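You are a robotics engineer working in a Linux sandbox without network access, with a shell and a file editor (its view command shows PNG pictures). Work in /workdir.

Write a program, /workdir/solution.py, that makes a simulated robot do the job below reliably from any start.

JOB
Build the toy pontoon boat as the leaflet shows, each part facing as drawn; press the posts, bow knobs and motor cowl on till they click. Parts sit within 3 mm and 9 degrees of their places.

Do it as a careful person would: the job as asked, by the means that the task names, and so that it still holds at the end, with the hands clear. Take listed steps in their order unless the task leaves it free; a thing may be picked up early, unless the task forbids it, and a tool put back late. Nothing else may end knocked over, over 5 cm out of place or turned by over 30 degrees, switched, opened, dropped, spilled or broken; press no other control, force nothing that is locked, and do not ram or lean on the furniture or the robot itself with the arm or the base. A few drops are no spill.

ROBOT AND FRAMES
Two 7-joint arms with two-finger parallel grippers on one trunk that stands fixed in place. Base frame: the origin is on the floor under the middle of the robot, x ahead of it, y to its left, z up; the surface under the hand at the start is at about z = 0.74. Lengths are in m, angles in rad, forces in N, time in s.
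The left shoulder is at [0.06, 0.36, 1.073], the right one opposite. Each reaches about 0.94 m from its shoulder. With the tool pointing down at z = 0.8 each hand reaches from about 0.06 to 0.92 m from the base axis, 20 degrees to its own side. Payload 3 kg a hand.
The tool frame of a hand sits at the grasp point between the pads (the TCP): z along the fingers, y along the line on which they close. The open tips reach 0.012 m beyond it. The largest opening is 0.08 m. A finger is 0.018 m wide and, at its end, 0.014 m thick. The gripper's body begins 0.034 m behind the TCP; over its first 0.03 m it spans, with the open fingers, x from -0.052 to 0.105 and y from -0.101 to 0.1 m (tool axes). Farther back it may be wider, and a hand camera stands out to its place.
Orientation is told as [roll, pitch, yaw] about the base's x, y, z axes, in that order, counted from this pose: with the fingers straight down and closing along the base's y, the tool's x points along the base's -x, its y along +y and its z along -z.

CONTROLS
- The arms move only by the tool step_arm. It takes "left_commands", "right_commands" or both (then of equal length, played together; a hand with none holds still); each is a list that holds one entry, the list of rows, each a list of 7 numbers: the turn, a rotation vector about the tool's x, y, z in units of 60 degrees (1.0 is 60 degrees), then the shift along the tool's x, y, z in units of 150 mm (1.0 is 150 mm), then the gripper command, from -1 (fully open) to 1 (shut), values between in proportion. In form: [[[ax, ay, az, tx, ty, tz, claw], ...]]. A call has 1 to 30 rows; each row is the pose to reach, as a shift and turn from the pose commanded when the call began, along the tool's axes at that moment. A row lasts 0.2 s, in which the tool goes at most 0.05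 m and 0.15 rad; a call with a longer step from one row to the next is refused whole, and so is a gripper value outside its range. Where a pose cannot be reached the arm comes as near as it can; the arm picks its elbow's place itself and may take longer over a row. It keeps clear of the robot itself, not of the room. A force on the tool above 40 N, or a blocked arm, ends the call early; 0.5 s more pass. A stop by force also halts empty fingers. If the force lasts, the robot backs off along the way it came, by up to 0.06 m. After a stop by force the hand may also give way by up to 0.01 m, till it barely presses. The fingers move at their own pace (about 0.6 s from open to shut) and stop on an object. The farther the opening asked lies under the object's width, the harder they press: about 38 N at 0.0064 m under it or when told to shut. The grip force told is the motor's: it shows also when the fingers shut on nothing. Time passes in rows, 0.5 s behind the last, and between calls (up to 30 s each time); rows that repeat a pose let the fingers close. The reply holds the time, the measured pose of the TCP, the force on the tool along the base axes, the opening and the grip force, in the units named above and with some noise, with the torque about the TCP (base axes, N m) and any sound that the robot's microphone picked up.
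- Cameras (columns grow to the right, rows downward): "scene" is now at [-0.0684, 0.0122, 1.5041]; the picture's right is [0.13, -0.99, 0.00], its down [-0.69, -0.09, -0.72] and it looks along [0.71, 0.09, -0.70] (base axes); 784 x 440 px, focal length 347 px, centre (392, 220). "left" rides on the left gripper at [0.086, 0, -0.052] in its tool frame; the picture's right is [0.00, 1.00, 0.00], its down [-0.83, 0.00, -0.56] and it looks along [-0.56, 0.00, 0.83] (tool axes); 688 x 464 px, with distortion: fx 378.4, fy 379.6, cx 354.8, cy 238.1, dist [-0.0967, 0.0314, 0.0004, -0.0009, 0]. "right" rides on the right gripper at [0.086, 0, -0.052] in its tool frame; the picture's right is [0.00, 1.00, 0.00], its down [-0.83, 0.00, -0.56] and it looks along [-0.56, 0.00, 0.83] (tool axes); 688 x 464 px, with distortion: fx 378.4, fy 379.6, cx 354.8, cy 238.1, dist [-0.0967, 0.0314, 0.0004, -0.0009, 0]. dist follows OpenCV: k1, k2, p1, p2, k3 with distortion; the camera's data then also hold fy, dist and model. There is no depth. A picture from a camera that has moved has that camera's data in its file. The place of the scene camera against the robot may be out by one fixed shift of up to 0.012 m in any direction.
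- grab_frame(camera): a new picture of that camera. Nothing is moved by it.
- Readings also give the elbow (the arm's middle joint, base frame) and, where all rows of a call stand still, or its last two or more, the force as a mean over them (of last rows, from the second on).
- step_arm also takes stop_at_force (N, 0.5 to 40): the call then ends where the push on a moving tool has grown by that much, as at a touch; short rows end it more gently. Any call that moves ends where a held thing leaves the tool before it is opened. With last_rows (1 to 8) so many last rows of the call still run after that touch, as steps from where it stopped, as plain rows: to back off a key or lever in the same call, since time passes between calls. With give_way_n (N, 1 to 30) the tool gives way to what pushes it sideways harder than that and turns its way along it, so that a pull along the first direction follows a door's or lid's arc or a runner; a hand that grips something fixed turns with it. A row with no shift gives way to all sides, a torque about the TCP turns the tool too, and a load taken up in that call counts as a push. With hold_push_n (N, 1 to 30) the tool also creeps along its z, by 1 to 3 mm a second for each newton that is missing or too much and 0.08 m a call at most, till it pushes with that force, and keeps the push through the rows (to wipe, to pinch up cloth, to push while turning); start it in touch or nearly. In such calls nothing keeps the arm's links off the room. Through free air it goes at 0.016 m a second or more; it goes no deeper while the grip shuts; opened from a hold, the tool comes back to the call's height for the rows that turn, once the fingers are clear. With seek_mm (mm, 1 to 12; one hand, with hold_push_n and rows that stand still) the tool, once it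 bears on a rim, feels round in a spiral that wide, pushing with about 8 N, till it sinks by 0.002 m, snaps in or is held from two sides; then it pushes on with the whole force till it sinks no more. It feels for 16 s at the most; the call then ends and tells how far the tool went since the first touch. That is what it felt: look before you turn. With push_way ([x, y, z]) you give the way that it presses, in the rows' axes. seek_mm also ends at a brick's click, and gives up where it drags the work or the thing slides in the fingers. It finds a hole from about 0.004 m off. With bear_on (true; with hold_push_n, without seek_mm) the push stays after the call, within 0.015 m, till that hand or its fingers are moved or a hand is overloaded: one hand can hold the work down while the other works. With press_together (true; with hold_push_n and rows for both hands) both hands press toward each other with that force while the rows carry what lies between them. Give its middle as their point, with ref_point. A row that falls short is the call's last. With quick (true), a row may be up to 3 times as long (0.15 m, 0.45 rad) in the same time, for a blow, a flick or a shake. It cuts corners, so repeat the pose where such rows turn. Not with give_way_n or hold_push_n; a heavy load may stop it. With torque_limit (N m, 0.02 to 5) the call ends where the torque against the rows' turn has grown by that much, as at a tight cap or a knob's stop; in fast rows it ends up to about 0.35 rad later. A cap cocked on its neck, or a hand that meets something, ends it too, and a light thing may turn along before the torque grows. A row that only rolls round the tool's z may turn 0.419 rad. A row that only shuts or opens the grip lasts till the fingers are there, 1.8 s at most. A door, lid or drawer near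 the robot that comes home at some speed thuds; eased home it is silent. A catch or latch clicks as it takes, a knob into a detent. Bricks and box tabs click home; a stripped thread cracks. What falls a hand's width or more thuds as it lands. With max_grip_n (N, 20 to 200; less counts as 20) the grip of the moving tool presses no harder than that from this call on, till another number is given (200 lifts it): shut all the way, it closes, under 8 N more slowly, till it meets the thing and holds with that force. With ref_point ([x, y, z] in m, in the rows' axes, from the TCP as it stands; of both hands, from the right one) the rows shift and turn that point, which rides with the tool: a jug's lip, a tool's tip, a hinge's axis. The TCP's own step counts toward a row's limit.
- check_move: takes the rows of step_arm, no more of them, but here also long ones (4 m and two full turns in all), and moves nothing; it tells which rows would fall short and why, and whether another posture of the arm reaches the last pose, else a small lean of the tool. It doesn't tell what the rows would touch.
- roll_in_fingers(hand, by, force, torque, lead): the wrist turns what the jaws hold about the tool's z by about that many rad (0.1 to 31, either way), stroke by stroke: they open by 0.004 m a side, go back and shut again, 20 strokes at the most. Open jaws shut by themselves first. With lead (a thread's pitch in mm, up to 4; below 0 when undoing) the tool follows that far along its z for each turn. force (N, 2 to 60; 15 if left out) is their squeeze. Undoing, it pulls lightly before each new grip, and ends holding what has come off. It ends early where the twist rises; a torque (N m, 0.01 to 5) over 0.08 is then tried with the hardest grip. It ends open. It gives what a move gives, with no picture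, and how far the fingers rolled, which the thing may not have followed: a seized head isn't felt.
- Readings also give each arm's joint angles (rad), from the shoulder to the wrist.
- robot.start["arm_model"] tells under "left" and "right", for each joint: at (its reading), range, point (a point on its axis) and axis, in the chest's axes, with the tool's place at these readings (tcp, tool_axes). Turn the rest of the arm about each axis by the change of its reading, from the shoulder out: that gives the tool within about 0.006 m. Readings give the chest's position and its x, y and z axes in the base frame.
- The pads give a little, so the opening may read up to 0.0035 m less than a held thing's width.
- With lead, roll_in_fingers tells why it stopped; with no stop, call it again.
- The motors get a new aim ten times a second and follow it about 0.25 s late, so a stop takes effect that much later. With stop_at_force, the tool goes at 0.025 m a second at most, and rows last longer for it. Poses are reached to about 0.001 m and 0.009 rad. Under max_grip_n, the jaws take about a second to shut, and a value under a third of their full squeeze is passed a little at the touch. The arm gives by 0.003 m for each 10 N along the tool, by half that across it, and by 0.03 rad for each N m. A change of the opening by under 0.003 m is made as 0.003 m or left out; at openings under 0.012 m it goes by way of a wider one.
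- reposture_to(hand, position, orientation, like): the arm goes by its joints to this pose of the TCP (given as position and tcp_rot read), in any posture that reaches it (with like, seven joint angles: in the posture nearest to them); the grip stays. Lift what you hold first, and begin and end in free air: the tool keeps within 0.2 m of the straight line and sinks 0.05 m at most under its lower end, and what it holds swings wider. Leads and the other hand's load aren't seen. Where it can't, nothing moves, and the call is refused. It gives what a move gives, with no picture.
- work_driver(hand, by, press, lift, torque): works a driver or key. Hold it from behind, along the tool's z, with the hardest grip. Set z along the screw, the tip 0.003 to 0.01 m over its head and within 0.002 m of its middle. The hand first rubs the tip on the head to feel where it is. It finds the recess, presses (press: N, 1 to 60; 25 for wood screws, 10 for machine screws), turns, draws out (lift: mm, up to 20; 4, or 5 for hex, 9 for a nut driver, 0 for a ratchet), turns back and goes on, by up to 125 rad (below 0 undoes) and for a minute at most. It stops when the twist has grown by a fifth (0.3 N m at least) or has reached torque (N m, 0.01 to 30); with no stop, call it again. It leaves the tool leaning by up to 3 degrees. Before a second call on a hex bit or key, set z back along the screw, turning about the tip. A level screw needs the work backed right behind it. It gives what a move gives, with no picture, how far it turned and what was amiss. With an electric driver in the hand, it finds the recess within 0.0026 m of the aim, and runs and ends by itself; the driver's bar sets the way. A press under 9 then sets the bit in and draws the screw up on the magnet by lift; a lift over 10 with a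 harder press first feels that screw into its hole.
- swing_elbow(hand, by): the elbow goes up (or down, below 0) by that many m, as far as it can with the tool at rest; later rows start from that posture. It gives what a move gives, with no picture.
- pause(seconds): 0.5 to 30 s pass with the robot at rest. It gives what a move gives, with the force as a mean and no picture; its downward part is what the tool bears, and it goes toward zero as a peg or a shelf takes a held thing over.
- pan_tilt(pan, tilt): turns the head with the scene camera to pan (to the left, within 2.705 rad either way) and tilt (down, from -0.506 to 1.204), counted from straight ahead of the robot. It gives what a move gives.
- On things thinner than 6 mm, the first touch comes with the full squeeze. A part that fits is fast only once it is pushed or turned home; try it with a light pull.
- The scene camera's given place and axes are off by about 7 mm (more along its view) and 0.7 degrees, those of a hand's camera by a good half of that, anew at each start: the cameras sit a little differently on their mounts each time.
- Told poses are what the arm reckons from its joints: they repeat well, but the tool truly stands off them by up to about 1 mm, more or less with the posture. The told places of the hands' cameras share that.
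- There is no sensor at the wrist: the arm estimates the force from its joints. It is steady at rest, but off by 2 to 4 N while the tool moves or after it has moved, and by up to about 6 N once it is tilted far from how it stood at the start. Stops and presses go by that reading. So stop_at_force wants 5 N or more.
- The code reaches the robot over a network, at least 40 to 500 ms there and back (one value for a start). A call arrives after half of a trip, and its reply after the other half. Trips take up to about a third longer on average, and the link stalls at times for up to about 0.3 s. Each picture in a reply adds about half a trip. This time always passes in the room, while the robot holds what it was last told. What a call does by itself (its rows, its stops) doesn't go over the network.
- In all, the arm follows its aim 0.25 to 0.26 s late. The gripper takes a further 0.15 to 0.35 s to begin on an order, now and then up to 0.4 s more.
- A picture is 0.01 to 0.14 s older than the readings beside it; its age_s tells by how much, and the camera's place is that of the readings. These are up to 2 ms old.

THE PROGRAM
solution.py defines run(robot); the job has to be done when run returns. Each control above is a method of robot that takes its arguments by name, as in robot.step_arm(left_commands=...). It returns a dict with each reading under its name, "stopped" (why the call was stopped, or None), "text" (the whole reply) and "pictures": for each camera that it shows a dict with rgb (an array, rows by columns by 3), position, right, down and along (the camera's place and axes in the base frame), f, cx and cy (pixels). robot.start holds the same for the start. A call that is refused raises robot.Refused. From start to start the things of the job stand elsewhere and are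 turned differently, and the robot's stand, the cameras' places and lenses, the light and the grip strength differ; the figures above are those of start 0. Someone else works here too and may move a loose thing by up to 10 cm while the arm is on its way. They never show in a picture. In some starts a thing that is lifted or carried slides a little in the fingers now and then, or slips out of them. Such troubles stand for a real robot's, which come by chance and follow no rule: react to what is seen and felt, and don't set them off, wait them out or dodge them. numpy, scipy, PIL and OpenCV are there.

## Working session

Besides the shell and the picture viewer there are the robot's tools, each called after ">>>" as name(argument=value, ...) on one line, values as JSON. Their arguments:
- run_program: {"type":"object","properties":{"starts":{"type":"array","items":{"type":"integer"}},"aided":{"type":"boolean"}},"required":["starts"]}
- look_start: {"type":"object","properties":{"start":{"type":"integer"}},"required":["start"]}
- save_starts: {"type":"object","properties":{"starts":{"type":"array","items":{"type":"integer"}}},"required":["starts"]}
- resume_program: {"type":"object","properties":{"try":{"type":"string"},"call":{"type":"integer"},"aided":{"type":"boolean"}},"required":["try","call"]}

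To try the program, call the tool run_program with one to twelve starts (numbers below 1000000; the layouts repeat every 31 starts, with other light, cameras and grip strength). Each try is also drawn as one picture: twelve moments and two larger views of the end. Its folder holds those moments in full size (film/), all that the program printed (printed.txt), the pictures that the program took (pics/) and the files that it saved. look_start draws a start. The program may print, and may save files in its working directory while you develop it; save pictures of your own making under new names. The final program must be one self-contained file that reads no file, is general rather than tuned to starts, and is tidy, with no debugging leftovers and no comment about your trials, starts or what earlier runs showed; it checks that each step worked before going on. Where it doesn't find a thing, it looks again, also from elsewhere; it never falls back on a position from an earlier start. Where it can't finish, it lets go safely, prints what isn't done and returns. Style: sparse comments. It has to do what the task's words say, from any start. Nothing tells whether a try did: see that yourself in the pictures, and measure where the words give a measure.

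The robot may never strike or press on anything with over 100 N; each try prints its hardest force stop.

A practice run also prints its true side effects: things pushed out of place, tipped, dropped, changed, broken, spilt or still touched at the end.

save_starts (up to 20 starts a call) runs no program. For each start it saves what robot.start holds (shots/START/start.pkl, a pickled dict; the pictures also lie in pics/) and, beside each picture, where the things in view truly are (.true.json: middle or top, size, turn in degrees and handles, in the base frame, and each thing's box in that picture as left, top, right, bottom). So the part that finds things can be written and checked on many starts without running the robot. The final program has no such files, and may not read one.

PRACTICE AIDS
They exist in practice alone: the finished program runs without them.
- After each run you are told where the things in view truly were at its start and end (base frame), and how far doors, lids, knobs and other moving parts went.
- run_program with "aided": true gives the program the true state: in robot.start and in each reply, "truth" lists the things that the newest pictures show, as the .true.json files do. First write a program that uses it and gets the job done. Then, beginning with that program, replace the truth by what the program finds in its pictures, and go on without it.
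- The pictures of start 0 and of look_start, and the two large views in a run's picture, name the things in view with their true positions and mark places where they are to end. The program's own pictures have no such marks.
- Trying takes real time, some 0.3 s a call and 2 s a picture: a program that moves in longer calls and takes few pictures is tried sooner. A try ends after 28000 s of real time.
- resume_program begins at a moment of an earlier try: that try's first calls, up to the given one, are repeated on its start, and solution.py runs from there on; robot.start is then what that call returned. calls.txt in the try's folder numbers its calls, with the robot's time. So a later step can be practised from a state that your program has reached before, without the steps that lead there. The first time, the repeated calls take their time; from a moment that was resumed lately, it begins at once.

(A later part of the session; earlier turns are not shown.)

```bash
cd /workdir && wc -l src/*.py && cat build.sh && cat src/60_job.py
```

```text
  127 src/10_geom.py
  187 src/20_models.py
  463 src/30_vision.py
  167 src/40_arm.py
  169 src/50_world.py
  191 src/55_plan.py
  518 src/60_job.py
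 1822 total
#!/bin/bash
# build.sh [extra files]  -> solution.py
cd /workdir; cat src/*.py "$@" > solution.py; python3 -m py_compile solution.py


def reach_left(arm, spots, points=((0, 0, 0),)):
    """How far an upright hand could reach beyond the farthest of a thing's points, with the thing at each spot."""
    outward, turns = (spots[:, :2] - arm.shoulder[:2]) @ (1, 1j), np.exp(1j * spots[:, 2])
    return 0.8 - reduce(np.maximum, (abs(outward + turns * complex(x, y)) for x, y, _ in points))


def choice(spots, costs, step=0.025, count=100):
    """The cheapest spots that differ from each other, as poses with their costs."""
    order = np.argsort(costs)
    _, firsts = np.unique(np.column_stack([spots[order, :2] // step, spots[order, 2]]), axis=0, return_index=True)
    return [(pose((*spots[i, :2], LEVEL), spots[i, 2] * Z), costs[i]) for i in order[np.sort(firsts)[:count]]]


# ---------------------------------------------------------------- handling things

SURVEY = {  # place of the TCP, yaw and forward lean in degrees
    "left": [((0.62, 0.15, 1.06), 0, 22), ((0.60, 0.52, 1.04), 0, -5), ((0.64, 0.62, 1.02), 80, 0),
             *[((0.68, 0.30, 0.91), yaw, 0) for yaw in (80, -5, -90, -175)], ((0.58, 0.08, 1.0), 0, -8)],
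    "right": [((0.64, -0.12, 1.04), 0, 22), ((0.60, -0.16, 1.0), 0, -12),
              *[((0.72, -0.17, 0.91), yaw, 0) for yaw in (-70, 15, 100, 185)]]}
HOVER = 0.09
CRUISE = 0.065
SNUG = (0.0003, 0.001, 0.002, 0.005, 0.005, 0.02)
LOOSE = (0.005, 0.001, 0.005, 0.01, 0.2, 0.05)


class Hands:
    def __init__(self, robot):
        self.world = World()
        self.left, self.right = self.arms = Arm(robot, "left"), Arm(robot, "right")
        self.active = None

    def route(self, arm, goal):
        """The lowest way to a pose on which the hand and its load keep clear of all things."""
        points, boxes = cloud(self.world.known(arm.held)), [(np.vstack(hand_boxes(arm.opening)), np.eye(4))]
        if arm.held:
            boxes.append((arm.held.kind.bounds, inverse(arm.grip.pose)))

        def room(tool):
            return min(min(gap(part, tool @ seat, points), height(part, tool @ seat)) for part, seat in boxes)
        needs, ends = np.minimum((room(arm.pose) - 0.002, 1, room(goal) - 0.002), 0.015), (arm.pose, goal)
        lowest = max(end[2, 3] + CRUISE - height(part, end @ seat) for end in ends for part, seat in boxes)
        for top in np.arange(max(lowest, min(arm.pose[2, 3], goal[2, 3])), 1.15, 0.02):
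            above = [shifted(end, Z * max(0, top - end[2, 3])) for end in ends]
            crossings = [arm.swivel(*above, haste) for haste in (1, 3) if arm.held]
            for stops in *crossings, above, [shifted(end, -0.08 * X) for end in above]:
                legs = [arm.way(*leg, step=0.03 if arm.held else 0.04)
                        for leg in ((arm.pose, stops[0]), stops, (stops[-1], goal))]
                if all(arm.spare(tool) > 0 and arm.posture(tool)[2] > 0 and room(tool) >= need
                       for leg, need in zip(legs, needs) for tool in leg):
                    return [tool for leg in legs for tool in leg + leg[-1:]]
        raise Trouble("there is no free way for the arm")

    def travel(self, arm, goal):
        for _ in range(3):
            if arm.play(self.route(arm, goal)):
                return
        raise Trouble("the arm is held up")

    def park(self, arm):
        self.travel(arm, tool_pose((0.5, 0.6 * np.sign(arm.shoulder[1]), 1.03)))
        arm.straighten()

    def use(self, arm):
        """Leaves the table to one arm."""
        if arm is not self.active:
            self.active = None
            self.park(self.right if arm is self.left else self.left)
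            self.active = arm

    def look_from(self, arm, place, yaw, lean=0):
        """A view from this pose, or from the nearest one on the way to the shoulder that the arm can take."""
        self.use(arm)
        tool = tool_pose(place, yaw * DEG, -lean * DEG * Y)
        while arm.spare(tool) < 0.02:
            tool = shifted(tool, 0.01 * unit((arm.shoulder - tool[:3, 3]) * (1, 1, 0)))
        while arm.strain(tool) == np.inf:
            tool = turned(tool, 0.2 * Z)
        if not arm.held:
            arm.opening = WIDE
        self.travel(arm, tool)
        return arm.view()

    def survey(self):
        for arm in self.arms:
            for lookout in SURVEY[arm.side]:
                self.world.take_in(self.look_from(arm, *lookout))
            if len(arm.camera.traces) < 6:
                raise Trouble(f"the {arm.side} camera makes out too few parts")
            arm.camera.calibrated = True

    def look_round(self, thing):
        """Views from three sides of the place where a thing was."""
        arm = min(self.arms, key=lambda arm: np.linalg.norm(arm.shoulder - thing.middle) - 0.1 * (arm is self.active))
        above, views = (*thing.middle[:2], LEVEL + 0.16 + 0.7 * thing.kind.radius), []
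        for yaw in (-110, 10, 130) if arm is self.left else (-130, -10, 110):
            views.append(self.look_from(arm, above, yaw))
            self.world.update(views[-1], thing)
        return views

    def inspect(self, thing):
        return self.world.rummage(self.look_round(thing), thing)

    def hunt(self, thing):
        """Looks for a thing around where it was, then all over the table; False if it is nowhere."""
        if thing.pose is not None and self.inspect(thing):
            return True
        for arm in sorted(self.arms, key=lambda arm: arm is not self.active):
            for lookout in SURVEY[arm.side]:
                view = self.look_from(arm, *lookout)
                for toppled in (False, True):
                    if self.world.seek(view, thing, toppled=toppled) and self.inspect(thing):
                        return True
        thing.lost = False
        return False

    def find(self, *needed):
        """Hunts for the things that have gone from their places."""
        for thing in self.world.things:
            if (thing.lost or thing.pose is None and thing in needed) and not self.hunt(thing) and thing in needed:
                thing.lost = True
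                raise Trouble(f"the {thing.kind.name} is nowhere to be seen")

    def pick(self, thing, plan):
        """Lifts a thing as planned; False if things have turned out otherwise."""
        world, arm, grip, planned = self.world, plan.arm, plan.grip, thing.pose
        self.use(arm)
        arm.opening = plan.opening
        self.travel(arm, shifted(planned @ grip.pose, HOVER * Z))
        views = []
        for above in (0.035, 0):
            views.append(arm.view())
            world.sight(views[-1], thing)
            if any(other.lost for other in world.things) or not close(planned, thing.pose, 0.01, 0.2):
                break
            if not above and close(planned, thing.pose, 0.003, 0.1):
                fit(views, thing, world.known(thing), CLOSELY, (0.0015, 0.001))
            cost, opening = access(arm, thing, thing.pose, grip, cloud(world.known(thing), thing.pose), 0.6)
            if cost == np.inf:
                break
            arm.opening, planned, tool = opening, thing.pose, thing.pose @ grip.pose
            arm.settle(shifted(tool, Z * (arm.pose - tool)[2, 3]))
            if not arm.glide(shifted(tool, above * Z), step=0.02 if above else 0.005, stop_at_force=12):
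                break
        else:
            if arm.take(thing, grip):
                thing.stand = None
                arm.glide(shifted(arm.pose, 0.015 * Z), step=0.005)
                return True
            arm.set_opening(opening)
        thing.tried.append(grip.pose[:3, 1])
        arm.glide(shifted(arm.pose, Z * max(0, (planned @ grip.pose)[2, 3] + HOVER - arm.pose[2, 3])))
        return False

    def look_held(self, arm):
        """A view in which the held thing's place in the fingers has been measured."""
        view, thing = arm.view(), arm.held
        scene, frame = self.world.known(thing), turned(view.tool, -lean_of(view.tool))

        def attempt(freedom, x, z, pitch):
            shade = Thing(thing.kind, frame @ pose((x, 0, z), pitch * Y) @ inverse(frame) @ thing.pose)
            fit([view], shade, scene, freedom, frame=frame)
            verdict, moved = Verdict(view, shade, scene), inverse(frame) @ shade.pose @ inverse(thing.pose) @ frame
            oddness = np.linalg.norm(moved[:3, 3] * (20, 20, 8)) + 0.6 * np.linalg.norm(turn_of(moved))
            oddness += (np.linalg.norm(moved[:2, 3]) / 0.01) ** 2
            return verdict.score - oddness, verdict, shade.pose
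        tried = [attempt(SNUG, 0, z, 0) for z in (0, 0.005)]
        if max(verdict.edges for _, verdict, _ in tried) < 0.8:
            tried += [attempt(LOOSE, *start) for start in itertools.product(both(0.006) + (0,), (0, 0.007), both(0.25) + (0,))]
        _, verdict, place = max(tried, key=lambda entry: entry[0])
        if verdict.fits:
            thing.pose, arm.grip = place, arm.grip._replace(pose=inverse(place) @ view.tool)
        elif (verdict := Verdict(view, thing, scene)).colour < 0.5 and verdict.edges < 0.4:
            raise Trouble(f"the {thing.kind.name} has shifted in the fingers")
        view.hand = Stack("hand", [(view.hand.kind, np.eye(4)), (thing.kind, inverse(arm.grip.pose))], view.tool)
        return view

    def release(self, arm, by=0.008):
        arm.held = None
        arm.set_opening(float(arm.read("width")) + by)
        away = Z if arm.pose[2, 2] < -0.5 else -arm.pose[:3, 2]
        arm.glide(shifted(arm.pose, 0.01 * away), step=0.005)
        arm.glide(shifted(arm.pose, 0.06 * away))

    def set_down(self, arm, goal):
        world, thing = self.world, arm.held
        self.travel(arm, shifted(goal @ arm.grip.pose, CRUISE * Z))
        world.update(self.look_held(arm), thing)
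        points, tool = cloud(world.known(thing), goal), goal @ arm.grip.pose
        if gap(thing.kind.bounds, goal, points) < 0.002 or access(arm, thing, goal, arm.grip, points, 0.6)[1] is None:
            raise Trouble(f"there is no room for the {thing.kind.name}")
        arm.glide(shifted(tool, CRUISE * Z))
        arm.glide(shifted(tool, -0.001 * Z), step=0.005, stop_at_force=8)
        self.release(arm, 0.008 if goal[2, 2] > 0.999 else 0.014)
        thing.pose, thing.lost = thing.kind.resting(goal), goal[2, 2] < 0.999

    def open_spots(self, thing, arm, stances, away_from=()):
        """Goals for a thing within easy reach of an arm, with room around them and not far from where it is."""
        spots = self.world.spots(thing.kind, np.arange(0, 360, 30) * DEG, [*self.world.known(thing), *away_from])
        costs = 6 - 3 * np.minimum(np.minimum(spots[:, 3], 0.09) / 0.05, reach_left(arm, spots) / 0.03)
        costs += 3 * np.linalg.norm(spots[:, :2] - thing.middle[:2], axis=1) + 1.5 * (reach_left(self.left, spots) < 0.02)
        for other in away_from:
            costs += 50 * np.maximum(0, 0.2 - np.linalg.norm(spots[:, :2] - other.middle[:2], axis=1))
        spots = choice(spots, costs, count=300)
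        goals = [(spot @ stance, cost + extra) for stance, extra in stances(thing) for spot, cost in spots]
        return sorted(goals, key=lambda goal: goal[1])

    def move(self, thing, goals, holds=proper_holds, **options):
        """Sets a thing down on one of the goals that `goals` gives for an arm; False if there is no way to."""
        for _ in range(5):
            self.find(thing)
            others = self.world.known(thing)
            plans = [plan_move(ways, thing, goals(arm), others, **options) for arm in self.arms
                     if (ways := ways_to_take([arm], thing, thing.pose, others, holds=holds))]
            plan = min([NO_PLAN, *plans], key=lambda plan: plan.cost)
            if plan is NO_PLAN:
                return False
            if self.pick(thing, plan):
                self.set_down(plan.arm, plan.goal)
                return True
        raise Trouble(f"the {thing.kind.name} can't be picked up")

    def lay_open(self, thing):
        """Moves a fallen thing as it lies to where it can be righted; False if there is no way to."""
        useful, others = righting_grips(thing), self.world.known(thing)

        def onward(goal):
            points = cloud(others, goal)
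            return next((grip.cost - useful[0].cost for grip in useful for arm in self.arms
                         if access(arm, thing, goal, grip, points)[0] < 2), np.inf)
        return self.move(thing, lambda arm: self.open_spots(thing, arm, lying), any_holds, onward=onward)

    def obstacle(self, thing, waiting):
        """The loose thing to clear away so that this one can be taken, and the room that the hand then needs."""
        world, options = self.world, []
        pieces = world.pieces(thing)
        loose = [other for other in pieces if np.linalg.norm(other.middle - thing.middle) < 0.4 and (
            other.kind in FURNITURE or other.stand[0] is world.rack and other.kind is POST
            if other.stand else other is not world.leaflet) and other not in waiting]
        fixed, clouds = [other for other in pieces if other not in loose], [cloud([other]) for other in loose]
        for way in ways_to_take(self.arms, thing, thing.pose, fixed, holds=any_holds)[:100]:
            blockers = [other for other, points in zip(loose, clouds)
                        if access(way.arm, thing, thing.pose, way.grip, points)[0] == np.inf]
            options += [(way.cost + 2 * len(blockers) + other.middle[0], other, way) for other in blockers]
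        if not options:
            raise Trouble(f"there is no way to move the {thing.kind.name}")

        @cache
        def stuck(other):
            return not ways_to_take(self.arms, other, other.pose, [thing, *fixed, *(set(loose) - {other})])
        _, blocker, way = min(options, key=lambda option: option[0] + 3 * stuck(option[1]))
        hand = Kind("hand", [box(*(1000 * bounds.T), "black") for bounds in np.vstack(hand_boxes(way.opening))])
        return world.single_out(blocker), Thing(hand, thing.pose @ way.grip.pose)

    def set_aside(self, thing, away_from=()):
        """Stands a thing on an open spot, or does something that leads there."""
        holds = any_holds if thing.upright else square_holds
        if not (self.move(thing, lambda arm: self.open_spots(thing, arm, rising, away_from), holds)
                or not thing.upright and self.lay_open(thing)):
            blocker, room = self.obstacle(thing, away_from)
            self.set_aside(blocker, (*away_from, thing, room))

    def let_go(self):
        """Lowers whatever is held onto an open spot, also if its place in the fingers is in doubt."""
        for arm in self.arms:
            thing = arm.held
            if thing:
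                way = Plan(0, arm, arm.grip, None, None)
                for stances in (rising, lying):
                    plan = plan_move([way], thing, self.open_spots(thing, arm, stances), self.world.known(thing))
                    if plan is not NO_PLAN:
                        self.travel(arm, shifted(plan.goal @ arm.grip.pose, CRUISE * Z))
                        break
                fingers, _ = hand_boxes(arm.grip.width)
                arm.push_down(height(fingers, arm.pose) - 0.001, 7, 0.002)
                self.release(arm, 0.014)
                thing.lost = True


# ---------------------------------------------------------------- the job

ON_PINS = (0.0005, 0.0005, 0.01, 0.02, 0.02, 0.1)
HOPS = np.array([(0, 0, 0), (1.2, 0, 0), (-1.2, 0, 0), (0, 1.1, 0), (0, -1.1, 0),
                 (1.1, 1, 0), (-1.1, -1, 0), (1.1, -1, 0), (-1.1, 1, 0), (2.4, 0, 0), (-2.4, 0, 0)]) / 1000


class Job(Hands):
    @property
    def todo(self):
        return [step for step in STEPS if all(seat is not step.seat for _, seat in self.world.boat.pieces)]

    def yards(self, *ignored):
        """Goals for the hull at which the left arm reaches every seat."""
        world = self.world
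        spots = world.spots(HULL, np.arange(0, 360, 5) * DEG, world.known(world.boat, *ignored))
        reach = reach_left(self.left, spots, np.array([step.seat[:3, 3] for step in STEPS]))
        return choice(spots, 4 - 3 * np.minimum(spots[:, 3] / 0.04, reach / 0.025) - 5 * np.minimum(reach, 0.06), 0.01)

    def make_yard(self):
        """Brings the hull within the left arm's reach, after clearing a place for it."""
        world = self.world
        self.find(*world.things)
        loose = world.known(world.leaflet, world.rack, world.boat)
        for movable in ([], [thing for thing in loose if thing.kind is CANOPY], loose):
            yards = self.yards(*movable)
            if yards and yards[0][1] < 2.7:
                break
        yard = Thing(HULL, yards[0][0])
        for thing in movable:
            for _ in range(5):
                if gap(HULL.bounds, yard.pose, cloud([thing]), 0.03) < 0.025:
                    self.set_aside(thing, [yard])
        if not self.move(world.boat, lambda arm: self.yards()):
            raise Trouble("there is no way to move the hull")

    def seats(self, step):
        """The poses in which a part may be let go of on the boat."""
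        return [(self.world.boat.pose @ shifted(step.seat, step.drop * Z) @ pose(turn=spin * Z), 0)
                for spin in np.arange(0, 6.28, step.kind.period or 30 * DEG)]

    def mounting(self, thing, place, step):
        """The plan to mount a thing that stands at `place`; its cost leaves out what the seat asks in any case."""
        others, seats = self.world.known(thing), self.seats(step)
        for lean in range(0, 50, 10):
            at_seat = ways_to_take([self.left], thing, seats[0][0], others, lean)
            if at_seat:
                plan = plan_move(ways_to_take([self.left], thing, place, others, lean + 10), thing, seats, others)
                return plan._replace(cost=max(0, plan.cost - at_seat[0].cost))
        raise Trouble(f"the seat of the {thing.kind.name} is out of reach")

    def stage(self, thing, step):
        """Puts a thing on a free spot from which it can be mounted, or does something that leads there."""
        def goals(arm):
            spots = self.world.spots(thing.kind, np.arange(0, 360, 30) * DEG, self.world.known(thing))
            reach = np.minimum(reach_left(self.left, spots), reach_left(arm, spots) + 0.05)
            return choice(spots, 6 - 3 * np.minimum(np.minimum(spots[:, 3], 0.09) / 0.05, reach / 0.02))

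        def onward(goal):
            cost = self.mounting(thing, goal, step).cost
            return cost if cost < 2 else np.inf
        if not (thing.upright and self.move(thing, goals, onward=onward)):
            self.set_aside(thing)

    def part_for(self, step):
        world = self.world
        if step.kind is POST and not any(thing.kind is POST for thing in world.things):
            world.single_out(world.rack.members()[-1])
        return min((thing for thing in world.known() if thing.kind is step.kind),
                   key=lambda thing: np.linalg.norm(thing.middle - self.left.shoulder) - thing.lost)

    def in_place(self, step, thing):
        """Whether a part has fallen into its seat and needs no more."""
        seats = [shifted(seat, -step.drop * Z) for seat, _ in self.seats(step)]
        return not step.clicks and any(close(seat, thing.pose, 0.003, 0.3) for seat in seats) and self.seated(step, thing, 0)

    def fetch(self, step, thing):
        """Picks up a part with the left hand and gives the plan to mount it, or None if it is in place."""
        for _ in range(12):
            self.find(thing, self.world.boat)
            if self.in_place(step, thing):
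                return None
            plan = self.mounting(thing, thing.pose, step) if thing.upright else NO_PLAN
            if plan.cost > 2.5:
                self.stage(thing, step)
            elif self.pick(thing, plan):
                return plan
        raise Trouble(f"the {step.kind.name} can't be picked up")

    def seat_in(self, views, step):
        """Where the views show the seat of a step, going by the pieces that carry it."""
        world, boat, view = self.world, self.world.boat, views[-1]
        scene = world.known(boat, self.left.held)
        if Verdict(view, boat, scene).edges < 0.5:
            fit(views, boat, scene, ON_TABLE, (0.01, 0.006))
        fit(views, boat, scene, CLOSELY)
        verdict, place = Verdict(view, boat, scene), boat.pose
        if verdict.edges < 0.75 and world.seek(view, boat, 0.13, 0.2, verdict.edges + 0.1):
            if not close(place, boat.pose, 0.003, 0.03):
                raise Trouble("the boat has been moved")
        elif verdict.shown > 0.03 and not verdict.matches:
            boat.lost = True
            raise Trouble("the boat is not in sight")
        carrier = Stack("carrier", [piece for piece in boat.pieces if piece[0] is step.carrier], boat.pose)
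        scene += [piece for piece in boat.members() if piece.kind is not step.carrier]
        fit(views, carrier, scene, (0.0003, 0.0003, 0, 0, 0, 0.002), (0.0015, 0.001))
        return carrier.pose @ step.seat

    def line_up(self, step, spin):
        """Brings the held part just above its pins; gives the tool's pose at which it is to be let go of."""
        arm, views = self.left, []
        aim = shifted(self.world.boat.pose @ step.seat @ spin @ arm.grip.pose, step.drop * Z)
        for above in (0.03, 0.004):
            for _ in range(4):
                tool, hover = aim, shifted(aim, (step.entry - step.drop + above) * Z)
                if np.linalg.norm((hover - arm.pose)[:2, 3]) > 0.01:
                    self.travel(arm, hover)
                else:
                    arm.glide(shifted(arm.pose, Z * max(0, (hover - arm.pose)[2, 3])),
                              shifted(hover, Z * max(0, (arm.pose - hover)[2, 3])), hover, step=0.01)
                views.append(self.look_held(arm))
                aim = shifted(self.seat_in(views[-2:], step) @ spin @ arm.grip.pose, step.drop * Z)
                if close(tool, aim, 0.003, 0.06):
                    break
        return aim

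    def insert(self, step, spin):
        """Lowers the held part onto its pins, trying a little aside if it comes to stand on them."""
        arm, lead = self.left, 0 if step.clicks else 0.0004 * X
        for hop in HOPS:
            tool = self.line_up(step, spin)
            above = (arm.pose - tool)[2, 3]
            arm.settle(shifted(tool, (tool[:3, :3] @ (hop + lead)) * (1, 1, 0) + above * Z))
            short = arm.push_down(above + 0.004, 10, 0.001) - tool[2, 3]
            if short < (0.006 if step.clicks else 0.004):
                return
            if short > step.entry + 0.008:
                break
        raise Trouble(f"the {step.kind.name} doesn't go onto its pins")

    def press(self, thing, tool):
        """Presses a part that stands on its pin with the shut fingertips, turned like `tool`, till it clicks."""
        arm, top = self.left, apply(thing.pose, thing.kind.bounds[0, 1] * Z)
        if arm.strain(upright := turned(tool, -lean_of(tool))) < np.inf:
            tool = upright
        above = shifted(tool, top - apply(tool, TIPS * Z) + 0.012 * Z)
        self.travel(arm, above)
        arm.set_opening(0)
        arm.settle(above)
        for force in (28, 32, 35):
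            if not arm.clicked:
                arm.push_down(0.03, force, 0.0015)
        arm.glide(shifted(above, 0.04 * Z))

    def seated(self, step, thing, first_yaw=None):
        """Looks whether a part sits in its seat and faces as it should, if need be from other sides too."""
        world, arm = self.world, self.left
        for yaw in (first_yaw, 120, 240):
            view = arm.view() if yaw is None else self.look_from(arm, thing.middle + 0.12 * Z, yaw)
            seat, scene = self.seat_in([view], step), world.known(thing)
            facing = best_of([view], thing.kind, [seat], scene, margin=7).pose
            thing.pose = seat if close(seat, facing, 1, 1) else facing
            fit([view], thing, scene, ON_PINS)
            verdict = Verdict(view, thing, scene)
            if verdict.fits and close(seat, thing.pose, 0.005 if step.clicks else 0.0025, 0.1):
                return True
        thing.lost = True
        return False

    def fit_on(self, step, plan):
        world, arm, thing = self.world, plan.arm, plan.arm.held
        arm.clicked = False
        thing.tried.append(plan.grip.pose[:3, 1])
        self.insert(step, pose(turn=yaw_of(inverse(world.boat.pose @ step.seat) @ plan.goal) * Z))
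        if step.clicks and not arm.clicked:
            arm.push_down(0.03, 26, 0.0015)
        tool = arm.pose
        self.release(arm)
        thing.pose = world.boat.pose @ step.seat
        if not (step.clicks and arm.clicked or self.seated(step, thing)):
            raise Trouble(f"the {step.kind.name} isn't in its seat")
        if step.clicks and not arm.clicked:
            self.press(thing, tool)
            if not arm.clicked:
                print(f"Not done: the {step.kind.name} is on its pin, but was not heard to click.")

    def mount(self, step):
        thing, boat = self.part_for(step), self.world.boat
        if plan := self.fetch(step, thing):
            self.fit_on(step, plan)
        self.world.things.remove(thing)
        boat.arrange(boat.pieces + [(step.kind, step.seat)])

    def review(self):
        """Looks the deck over; what has been knocked out of its seat is to be mounted anew."""
        world, boat = self.world, self.world.boat
        views = self.look_round(boat)
        fit(views, boat, world.known(boat), CLOSELY)
        pieces = world.pieces()
        for piece in pieces:
            if piece.kind in FURNITURE and piece.stand:
                scene = [other for other in pieces if other is not piece]
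                fit(views, piece, scene, ON_PINS, (0.0015, 0.001))
                verdicts = [Verdict(view, piece, scene) for view in views]
                if sum(verdict.enough for verdict in verdicts) > 1 and not any(verdict.fits for verdict in verdicts):
                    world.single_out(piece).lost = True

    def insist(self, action, *arguments):
        """Does something, starting it afresh a few times if it goes wrong."""
        for tries_left in reversed(range(6)):
            try:
                self.let_go()
                return action(*arguments)
            except Trouble:
                if not tries_left:
                    raise
                if self.active and not self.active.held:
                    self.active.glide(shifted(self.active.pose, np.clip(0.9 - self.active.pose[2, 3], 0, 0.05) * Z))

    def build(self):
        self.insist(self.survey)
        self.insist(self.make_yard)
        while self.todo[0].kind is not POST:
            self.insist(self.mount, self.todo[0])
        self.insist(self.review)
        while self.todo:
            self.insist(self.mount, self.todo[0])


def run(robot):
    job = Job(robot)
    try:
        job.build()
    except (Trouble, robot.Refused) as trouble:
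        print(f"Stopped, as {trouble}. Not mounted: {', '.join(step.kind.name for step in job.todo)}.")
    with contextlib.suppress(Trouble, robot.Refused):
        job.insist(job.park, job.active or job.left)
```

```bash
cd /workdir && cat src/10_geom.py src/20_models.py
```

```text
"""Builds the toy pontoon boat.

The left arm brings the hull within its reach and mounts the parts in the leaflet's order;
the right arm passes it the parts that lie too far off. All things are located by fitting
solid models to the hand cameras' pictures. Model sizes are in mm, all else in m and rad.
"""
import contextlib
import itertools
import re
from collections import namedtuple
from functools import cache, cached_property, reduce

import cv2
import numpy as np
from scipy.spatial import ConvexHull, KDTree
from scipy.spatial.transform import Rotation

X, Y, Z = np.eye(3)
DEG = np.pi / 180


# ---------------------------------------------------------------- poses and solids

def pose(place=(0, 0, 0), turn=(0, 0, 0)):
    T = np.eye(4)
    T[:3, :3] = cv2.Rodrigues(np.array(turn, float))[0]
    T[:3, 3] = place
    return T


def inverse(T):
    out = np.eye(4)
    out[:3, :3] = T[:3, :3].T
    out[:3, 3] = -T[:3, :3].T @ T[:3, 3]
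    return out


def apply(T, points):
    return points @ T[:3, :3].T + T[:3, 3]


def shifted(T, by):
    out = T.copy()
    out[:3, 3] += by
    return out


def turned(T, turn):
    """T turned about its own origin; the turn is given along the outer axes."""
    out = T.copy()
    out[:3, :3] = pose(turn=turn)[:3, :3] @ T[:3, :3]
    return out


def turn_of(T):
    return Rotation.from_matrix(T[:3, :3]).as_rotvec()


def yaw_of(T):
    return np.arctan2(T[1, 0] - T[0, 1], T[0, 0] + T[1, 1])


def close(a, b, distance, angle):
    return np.linalg.norm(a[:3, 3] - b[:3, 3]) < distance and np.linalg.norm(turn_of(inverse(a) @ b)) < angle


def wrap(angle, period=2 * np.pi):
    return (angle + period / 2) % period - period / 2


def unit(v):
    return v / np.maximum(np.linalg.norm(v, axis=-1, keepdims=True), 1e-12)


class Solid:
    """A convex lump of one paint."""

    def __init__(self, corners, paint):
        self.corners = np.array(corners, float) / 1000
        self.paint = paint
        hull = ConvexHull(self.corners)
        self.planes, face = np.unique(hull.equations.round(9), axis=0, return_inverse=True)
        self.facets, self.facet_face = hull.simplices, face.ravel()
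        i, k = np.nonzero(self.facet_face[:, None] < self.facet_face[hull.neighbors])
        self.edges = np.column_stack([hull.simplices[i, (k + 1) % 3], hull.simplices[i, (k + 2) % 3]])
        self.sides = np.column_stack([self.facet_face[i], self.facet_face[hull.neighbors[i, k]]])
        self.low, self.high, self.volume = self.corners.min(0), self.corners.max(0), hull.volume


def box(xs, ys, zs, paint, rounding=0):
    if not rounding:
        return Solid(list(itertools.product(xs, ys, zs)), paint)
    spans = np.sort([xs, ys, zs], axis=1)
    middle, half = spans.mean(1), (spans[:, 1] - spans[:, 0]) / 2 - rounding
    arc = unit(np.array([v for v in itertools.product((0, 1), repeat=3) if any(v)], float))
    signs = np.array(list(itertools.product((-1, 1), repeat=3)))
    return Solid((middle + signs[:, None] * (half + rounding * arc)).reshape(-1, 3), paint)


def lathe(profile, paint, at=(0, 0), axis=2, sides=24):
    """A round solid; profile lists (radius, height along the axis)."""
    angles = np.arange(sides) * 2 * np.pi / sides
    ring = [(at[0] + r * np.cos(a), at[1] + r * np.sin(a), h) for r, h in profile for a in angles]
    return Solid(np.roll(ring, axis + 1, axis=1), paint)


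def cast(solids, origin, rays):
    """Per ray: distance to the first hit, index of the solid that is hit (or -1), normal there."""
    depth = np.full(len(rays), np.inf)
    which = np.full(len(rays), -1)
    normal = np.zeros_like(rays)
    per_ray = 1 / np.where(np.abs(rays) < 1e-12, 1e-12, rays)
    for index, solid in enumerate(solids):
        a, b = (solid.low - origin) * per_ray, (solid.high - origin) * per_ray
        enter = np.minimum(a, b).max(1)
        near = np.flatnonzero((enter <= np.maximum(a, b).min(1)) & (enter < depth))
        if not len(near):
            continue
        slope = rays[near] @ solid.planes[:, :3].T
        slope[slope == 0] = 1e-12
        t = -(solid.planes[:, :3] @ origin + solid.planes[:, 3]) / slope
        inward = np.where(slope < 0, t, -np.inf)
        enter = inward.max(1)
        hit = (enter <= np.where(slope > 0, t, np.inf).min(1)) & (enter > 0) & (enter < depth[near])
        depth[near[hit]], which[near[hit]] = enter[hit], index
        normal[near[hit]] = solid.planes[inward[hit].argmax(1), :3]
    return depth, which, normal


# ---------------------------------------------------------------- the parts

LEVEL = 0.74

# Against the table's colour: log brightness of a lit top, log red/green, log blue/green.
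PAINTS = {
    "table": (0, 0, 0), "white": (0.59, 0.18, 0.09), "paper": (0.6, 0.17, 0.11), "silver": (0.47, 0.15, 0.15),
    "grey": (0.15, 0.11, 0.16), "black": (-0.55, 0.1, 0.13), "hole": (-1.1, 0.1, 0), "pale": (0.29, 0.27, -0.1),
    "wood": (0.13, 0.4, -0.28), "orange": (-0.05, 0.76, -0.68), "yellow": (0.35, 0.28, -0.72),
    "red": (-0.11, 1.07, 0.09), "green": (-0.03, -0.58, -0.35), "blue": (0, -0.32, 0.47),
    "navy": (-0.15, -0.29, 0.46), "sky": (0.44, 0, 0.22)}


class Kind:
    """The model of a part. It looks the same again after a turn by `period` about its z."""

    def __init__(self, name, solids, period=2 * np.pi):
        self.name, self.solids, self.period = name, solids, period
        self.paints = np.array([list(PAINTS).index(solid.paint) for solid in solids])
        self.corners = np.vstack([solid.corners for solid in solids])
        self.edge_ends = np.vstack([solid.corners[solid.edges] for solid in solids])
        self.edge_planes = np.vstack([solid.planes[solid.sides] for solid in solids])
        self.bounds = np.array([[self.corners.min(0), self.corners.max(0)]])
        self.middle = self.bounds[0].mean(0)
        self.radius = np.linalg.norm(self.corners - self.middle, axis=1).max()

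    @cached_property
    def skin(self):
        """Points strewn over the outside, more densely on rare paints, with their normals and paints."""
        random = np.random.default_rng(0)
        facets = np.vstack([solid.corners[solid.facets] for solid in self.solids])
        normals = np.vstack([solid.planes[solid.facet_face, :3] for solid in self.solids])
        paints = np.repeat(self.paints, [len(solid.facets) for solid in self.solids])
        areas = np.linalg.norm(np.cross(facets[:, 1] - facets[:, 0], facets[:, 2] - facets[:, 0]), axis=1) / 2
        odds = areas / np.sqrt(np.bincount(paints, areas)[paints])
        picks = random.choice(len(odds), int(np.clip(areas.sum() / 0.003 ** 2, 800, 8000)), p=odds / odds.sum())
        points = np.einsum("ij,ijk->ik", random.dirichlet((1, 1, 1), len(picks)), facets[picks])
        above = points + 0.0002 * normals[picks]
        bare = np.all([(above @ solid.planes[:, :3].T + solid.planes[:, 3]).max(1) > 0 for solid in self.solids], 0)
        return points[bare], normals[picks][bare], paints[picks][bare]

    def grounded(self, turn):
        """A turned pose, lifted so that the lowest corner is at z = 0."""
        return shifted(turn, -apply(turn, self.corners)[:, 2].min() * Z)

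    def unspun(self, place):
        """The same pose, with the x axis of a round kind turned down."""
        return place if self.period else place @ pose(turn=np.arctan2(-place[2, 1], -place[2, 0]) * Z)

    def resting(self, place):
        """The pose at rest on the table that is nearest to this one."""
        place = self.unspun(place)
        rest = max((rest for rest, _ in self.rests), key=lambda rest: rest[2, :3] @ place[2, :3])
        rest = turned(rest, yaw_of(place @ inverse(rest)) * Z)
        return shifted(rest, (apply(place, self.middle) - apply(rest, self.middle)) * (1, 1, 0) + LEVEL * Z)

    @cached_property
    def rests(self):
        """The poses in which it lies still on a level top, each with the tilt from which it falls back there."""
        weight = np.average([(solid.low + solid.high) / 2 for solid in self.solids], 0,
                            [solid.volume for solid in self.solids])
        found = {}
        for level in (X, Y) if self.period else (X,):
            outline = ConvexHull((self.corners - weight) @ np.array([level, Z]).T)
            for ends, (out, up, offset) in zip(outline.points[outline.simplices], outline.equations):
                foot = outline.points[outline.points @ (out, up) + offset > -0.001] @ (-up, out)
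                tipping = np.arctan2(min(-foot.min(), foot.max()), -offset)
                if np.prod(ends @ (-up, out)) < 0 and tipping > 9 * DEG and (out > -0.01 or self.period):
                    turn = pose(turn=np.arctan2(out, -up) * np.cross(Z, level))
                    found.setdefault(tuple((3 * turn[2]).round()), (self.grounded(turn), tipping))
        return list(found.values())


class Thing:
    """A part at its place. `stand` tells on which stack it sits, and where; `tried` lists the grips used so far."""

    def __init__(self, kind, place=None, stand=None):
        self.kind, self.base, self.pose, self.stand = kind, kind, place, stand
        self.lost, self.tried = False, []

    @property
    def middle(self):
        return apply(self.pose, self.kind.middle)

    @property
    def upright(self):
        return self.pose[2, 2] > 0.97


class Stack(Thing):
    """Parts that sit on one another and move as one. Each piece is a kind and its pose in the stack."""

    def __init__(self, name, pieces, place=None, period=2 * np.pi):
        super().__init__(pieces[0][0], place)
        self.name = name
        self.arrange(pieces, period)

    def arrange(self, pieces, period=2 * np.pi):
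        self.pieces = pieces
        self.kind = Kind(self.name, [Solid(1000 * apply(seat, solid.corners), solid.paint)
                                     for kind, seat in pieces for solid in kind.solids], period)

    def members(self):
        return [Thing(kind, self.pose @ seat, (self, seat)) for kind, seat in self.pieces]


def both(half):
    return -half, half


def pin(x, y, foot, top):
    return lathe([(3, foot), (3, top - 1.2), (2.2, top)], "pale", (x, y), sides=16)


def stud(x, y, foot, top):
    return box((x - 3.9, x + 3.9), (y - 3.9, y + 3.9), (foot, top), "pale")


def hole(x, y, z, radius=3.5):
    return lathe([(radius, z - 0.02), (radius, z + 0.02)], "hole", (x, y), sides=16)


def bores(places, depth, radius=3.5):
    return [hole(x, y, z, radius) for x, y in places for z in (0, depth)]


def socket(x=0, square=False):
    return box(both(4.3), both(4.3), both(0.02), "hole") if square else hole(x, 0, 0)


def side_plank(side, paint):
    return [box(both(130), (-24.5 * side, 19.5 * side), (0, 8.8), "wood"),
            box(both(130), (19.5 * side, 24.5 * side), (0, 8.8), paint),
            *bores([(x, 8 * side) for x in BEAMS], 8.8), *[pin(x, 2 * side, 8.8, 17.8) for x in (38, 78)]]


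def knob(paint):
    return [lathe([(7.4, 0), (7.4, 13.5), (6.4, 15.4), (4, 17)], paint), socket()]


BEAMS = (-113, -7, 113)
HULL = Kind("hull", [
    *[lathe([(14, -143), (16, -141), (16, 122), (12, 142.4), (2, 161.7)], "silver", (y, 16), axis=0)
      for y in both(52)],
    *[box((x - 9, x + 9), both(70), (29, 38), "pale") for x in BEAMS],
    *[pin(x, y, 38, 56.2) for x in BEAMS for y in both(58)], *[pin(x, 0, 38, 47.2) for x in both(113)],
    box((-177, -107), both(12), (6.7, 12), "pale"), box((-119, -107), both(12), (12, 29), "pale"),
    stud(-163, 0, 12, 21)])
MIDDLE_PLANK = Kind("middle plank", [
    box(both(130), both(24.5), (0, 8.8), "wood"), *bores([(-113, 0), (113, 0)], 8.8),
    pin(58, 0, 8.8, 17.8), stud(-80, 0, 8.8, 17.8)])
RED_PLANK = Kind("red edged plank", side_plank(1, "red") + [pin(x, 2, 8.8, 17.8) for x in (-80, -40)])
GREEN_PLANK = Kind("green edged plank", side_plank(-1, "green") + [stud(x, 2, 8.8, 17.8) for x in (-79, -34)])
COOLER = Kind("cooler", [
    box(both(15.9), both(10.8), (0, 20.2), "orange"), box(both(16.5), both(11.5), (20.2, 25), "white", 1.5),
    socket(square=True)], np.pi)
TABLE = Kind("toy table", [
    lathe([(11, 0), (11, 10)], "wood"), lathe([(4.5, 10), (4.5, 24)], "wood"),
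    lathe([(16, 24), (16, 32.1), (15, 33.1)], "yellow"), socket()], 0)
BENCH = Kind("bench", [
    box(both(32.3), both(16.3), (0, 10.9), "navy"), box(both(33), both(17), (10.9, 17.3), "white", 2),
    box(both(33), (8, 17), (17.3, 34.3), "white", 3), socket(-20), socket(20)])
CHAIR = Kind("helm chair", [
    box(both(11.9), both(12.9), (0, 19), "navy", 0.7), box((-12, -5), both(13), (19, 42.1), "navy", 3),
    socket(square=True)])
CONSOLE = Kind("helm console", [
    box(both(11), both(16), (0, 30), "white"), box(both(11), both(16), (20, 36.1), "white", 2),
    box((6.2, 8.9), both(15.7), (36.1, 45.7), "sky"), lathe([(9, -14), (9, -11)], "black", (0, 27), axis=0),
    socket(square=True)])
OUTBOARD = Kind("outboard", [
    box(both(13), both(11), (0, 12.4), "grey"), box(both(8.8), both(5.5), (12.4, 39), "grey"),
    lathe([(15, 39), (15, 47)], "grey"), pin(0, 0, 47, 56),
    lathe([(5.5, -15.3), (5.5, -13)], "red", (0, 8), axis=0, sides=8), socket(square=True)])
COWL = Kind("motor cowl", [lathe([(15.4, 0), (15.4, 16.5), (12.8, 21.1), (8, 24)], "black"), socket()], 0)
RED_KNOB = Kind("red bow knob", knob("red"), 0)
GREEN_KNOB = Kind("green bow knob", knob("green"), 0)
POST = Kind("post", [lathe([(6.6, 0), (6.6, 75.3)], "white"), pin(0, 0, 75.3, 84.3), socket()], 0)
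CANOPY = Kind("canopy", [
    box(both(66), both(70), (0, 5.8), "blue"), *bores(itertools.product(both(53), both(58)), 5.8, 3.65),
    Solid([(56.7 * t, side * (12 - 11 * t * t), z) for t in np.linspace(-1, 1, 11) for side in both(1)
           for z in (5.8, 20.4)], "red")], np.pi)
RACK = Kind("post rack", [box(both(85), both(20), (0, 8), "wood")], np.pi)
RACK_SEATS = [pose((x / 1000, 0, 0.008)) for x in (-69, -23, 23, 69)]
LEAFLET = Kind("leaflet", [Solid([(0.364 * up + back, y, up) for up in (0, 285) for y in both(217) for back in (-4, 3)],
                                 "paper")])
```

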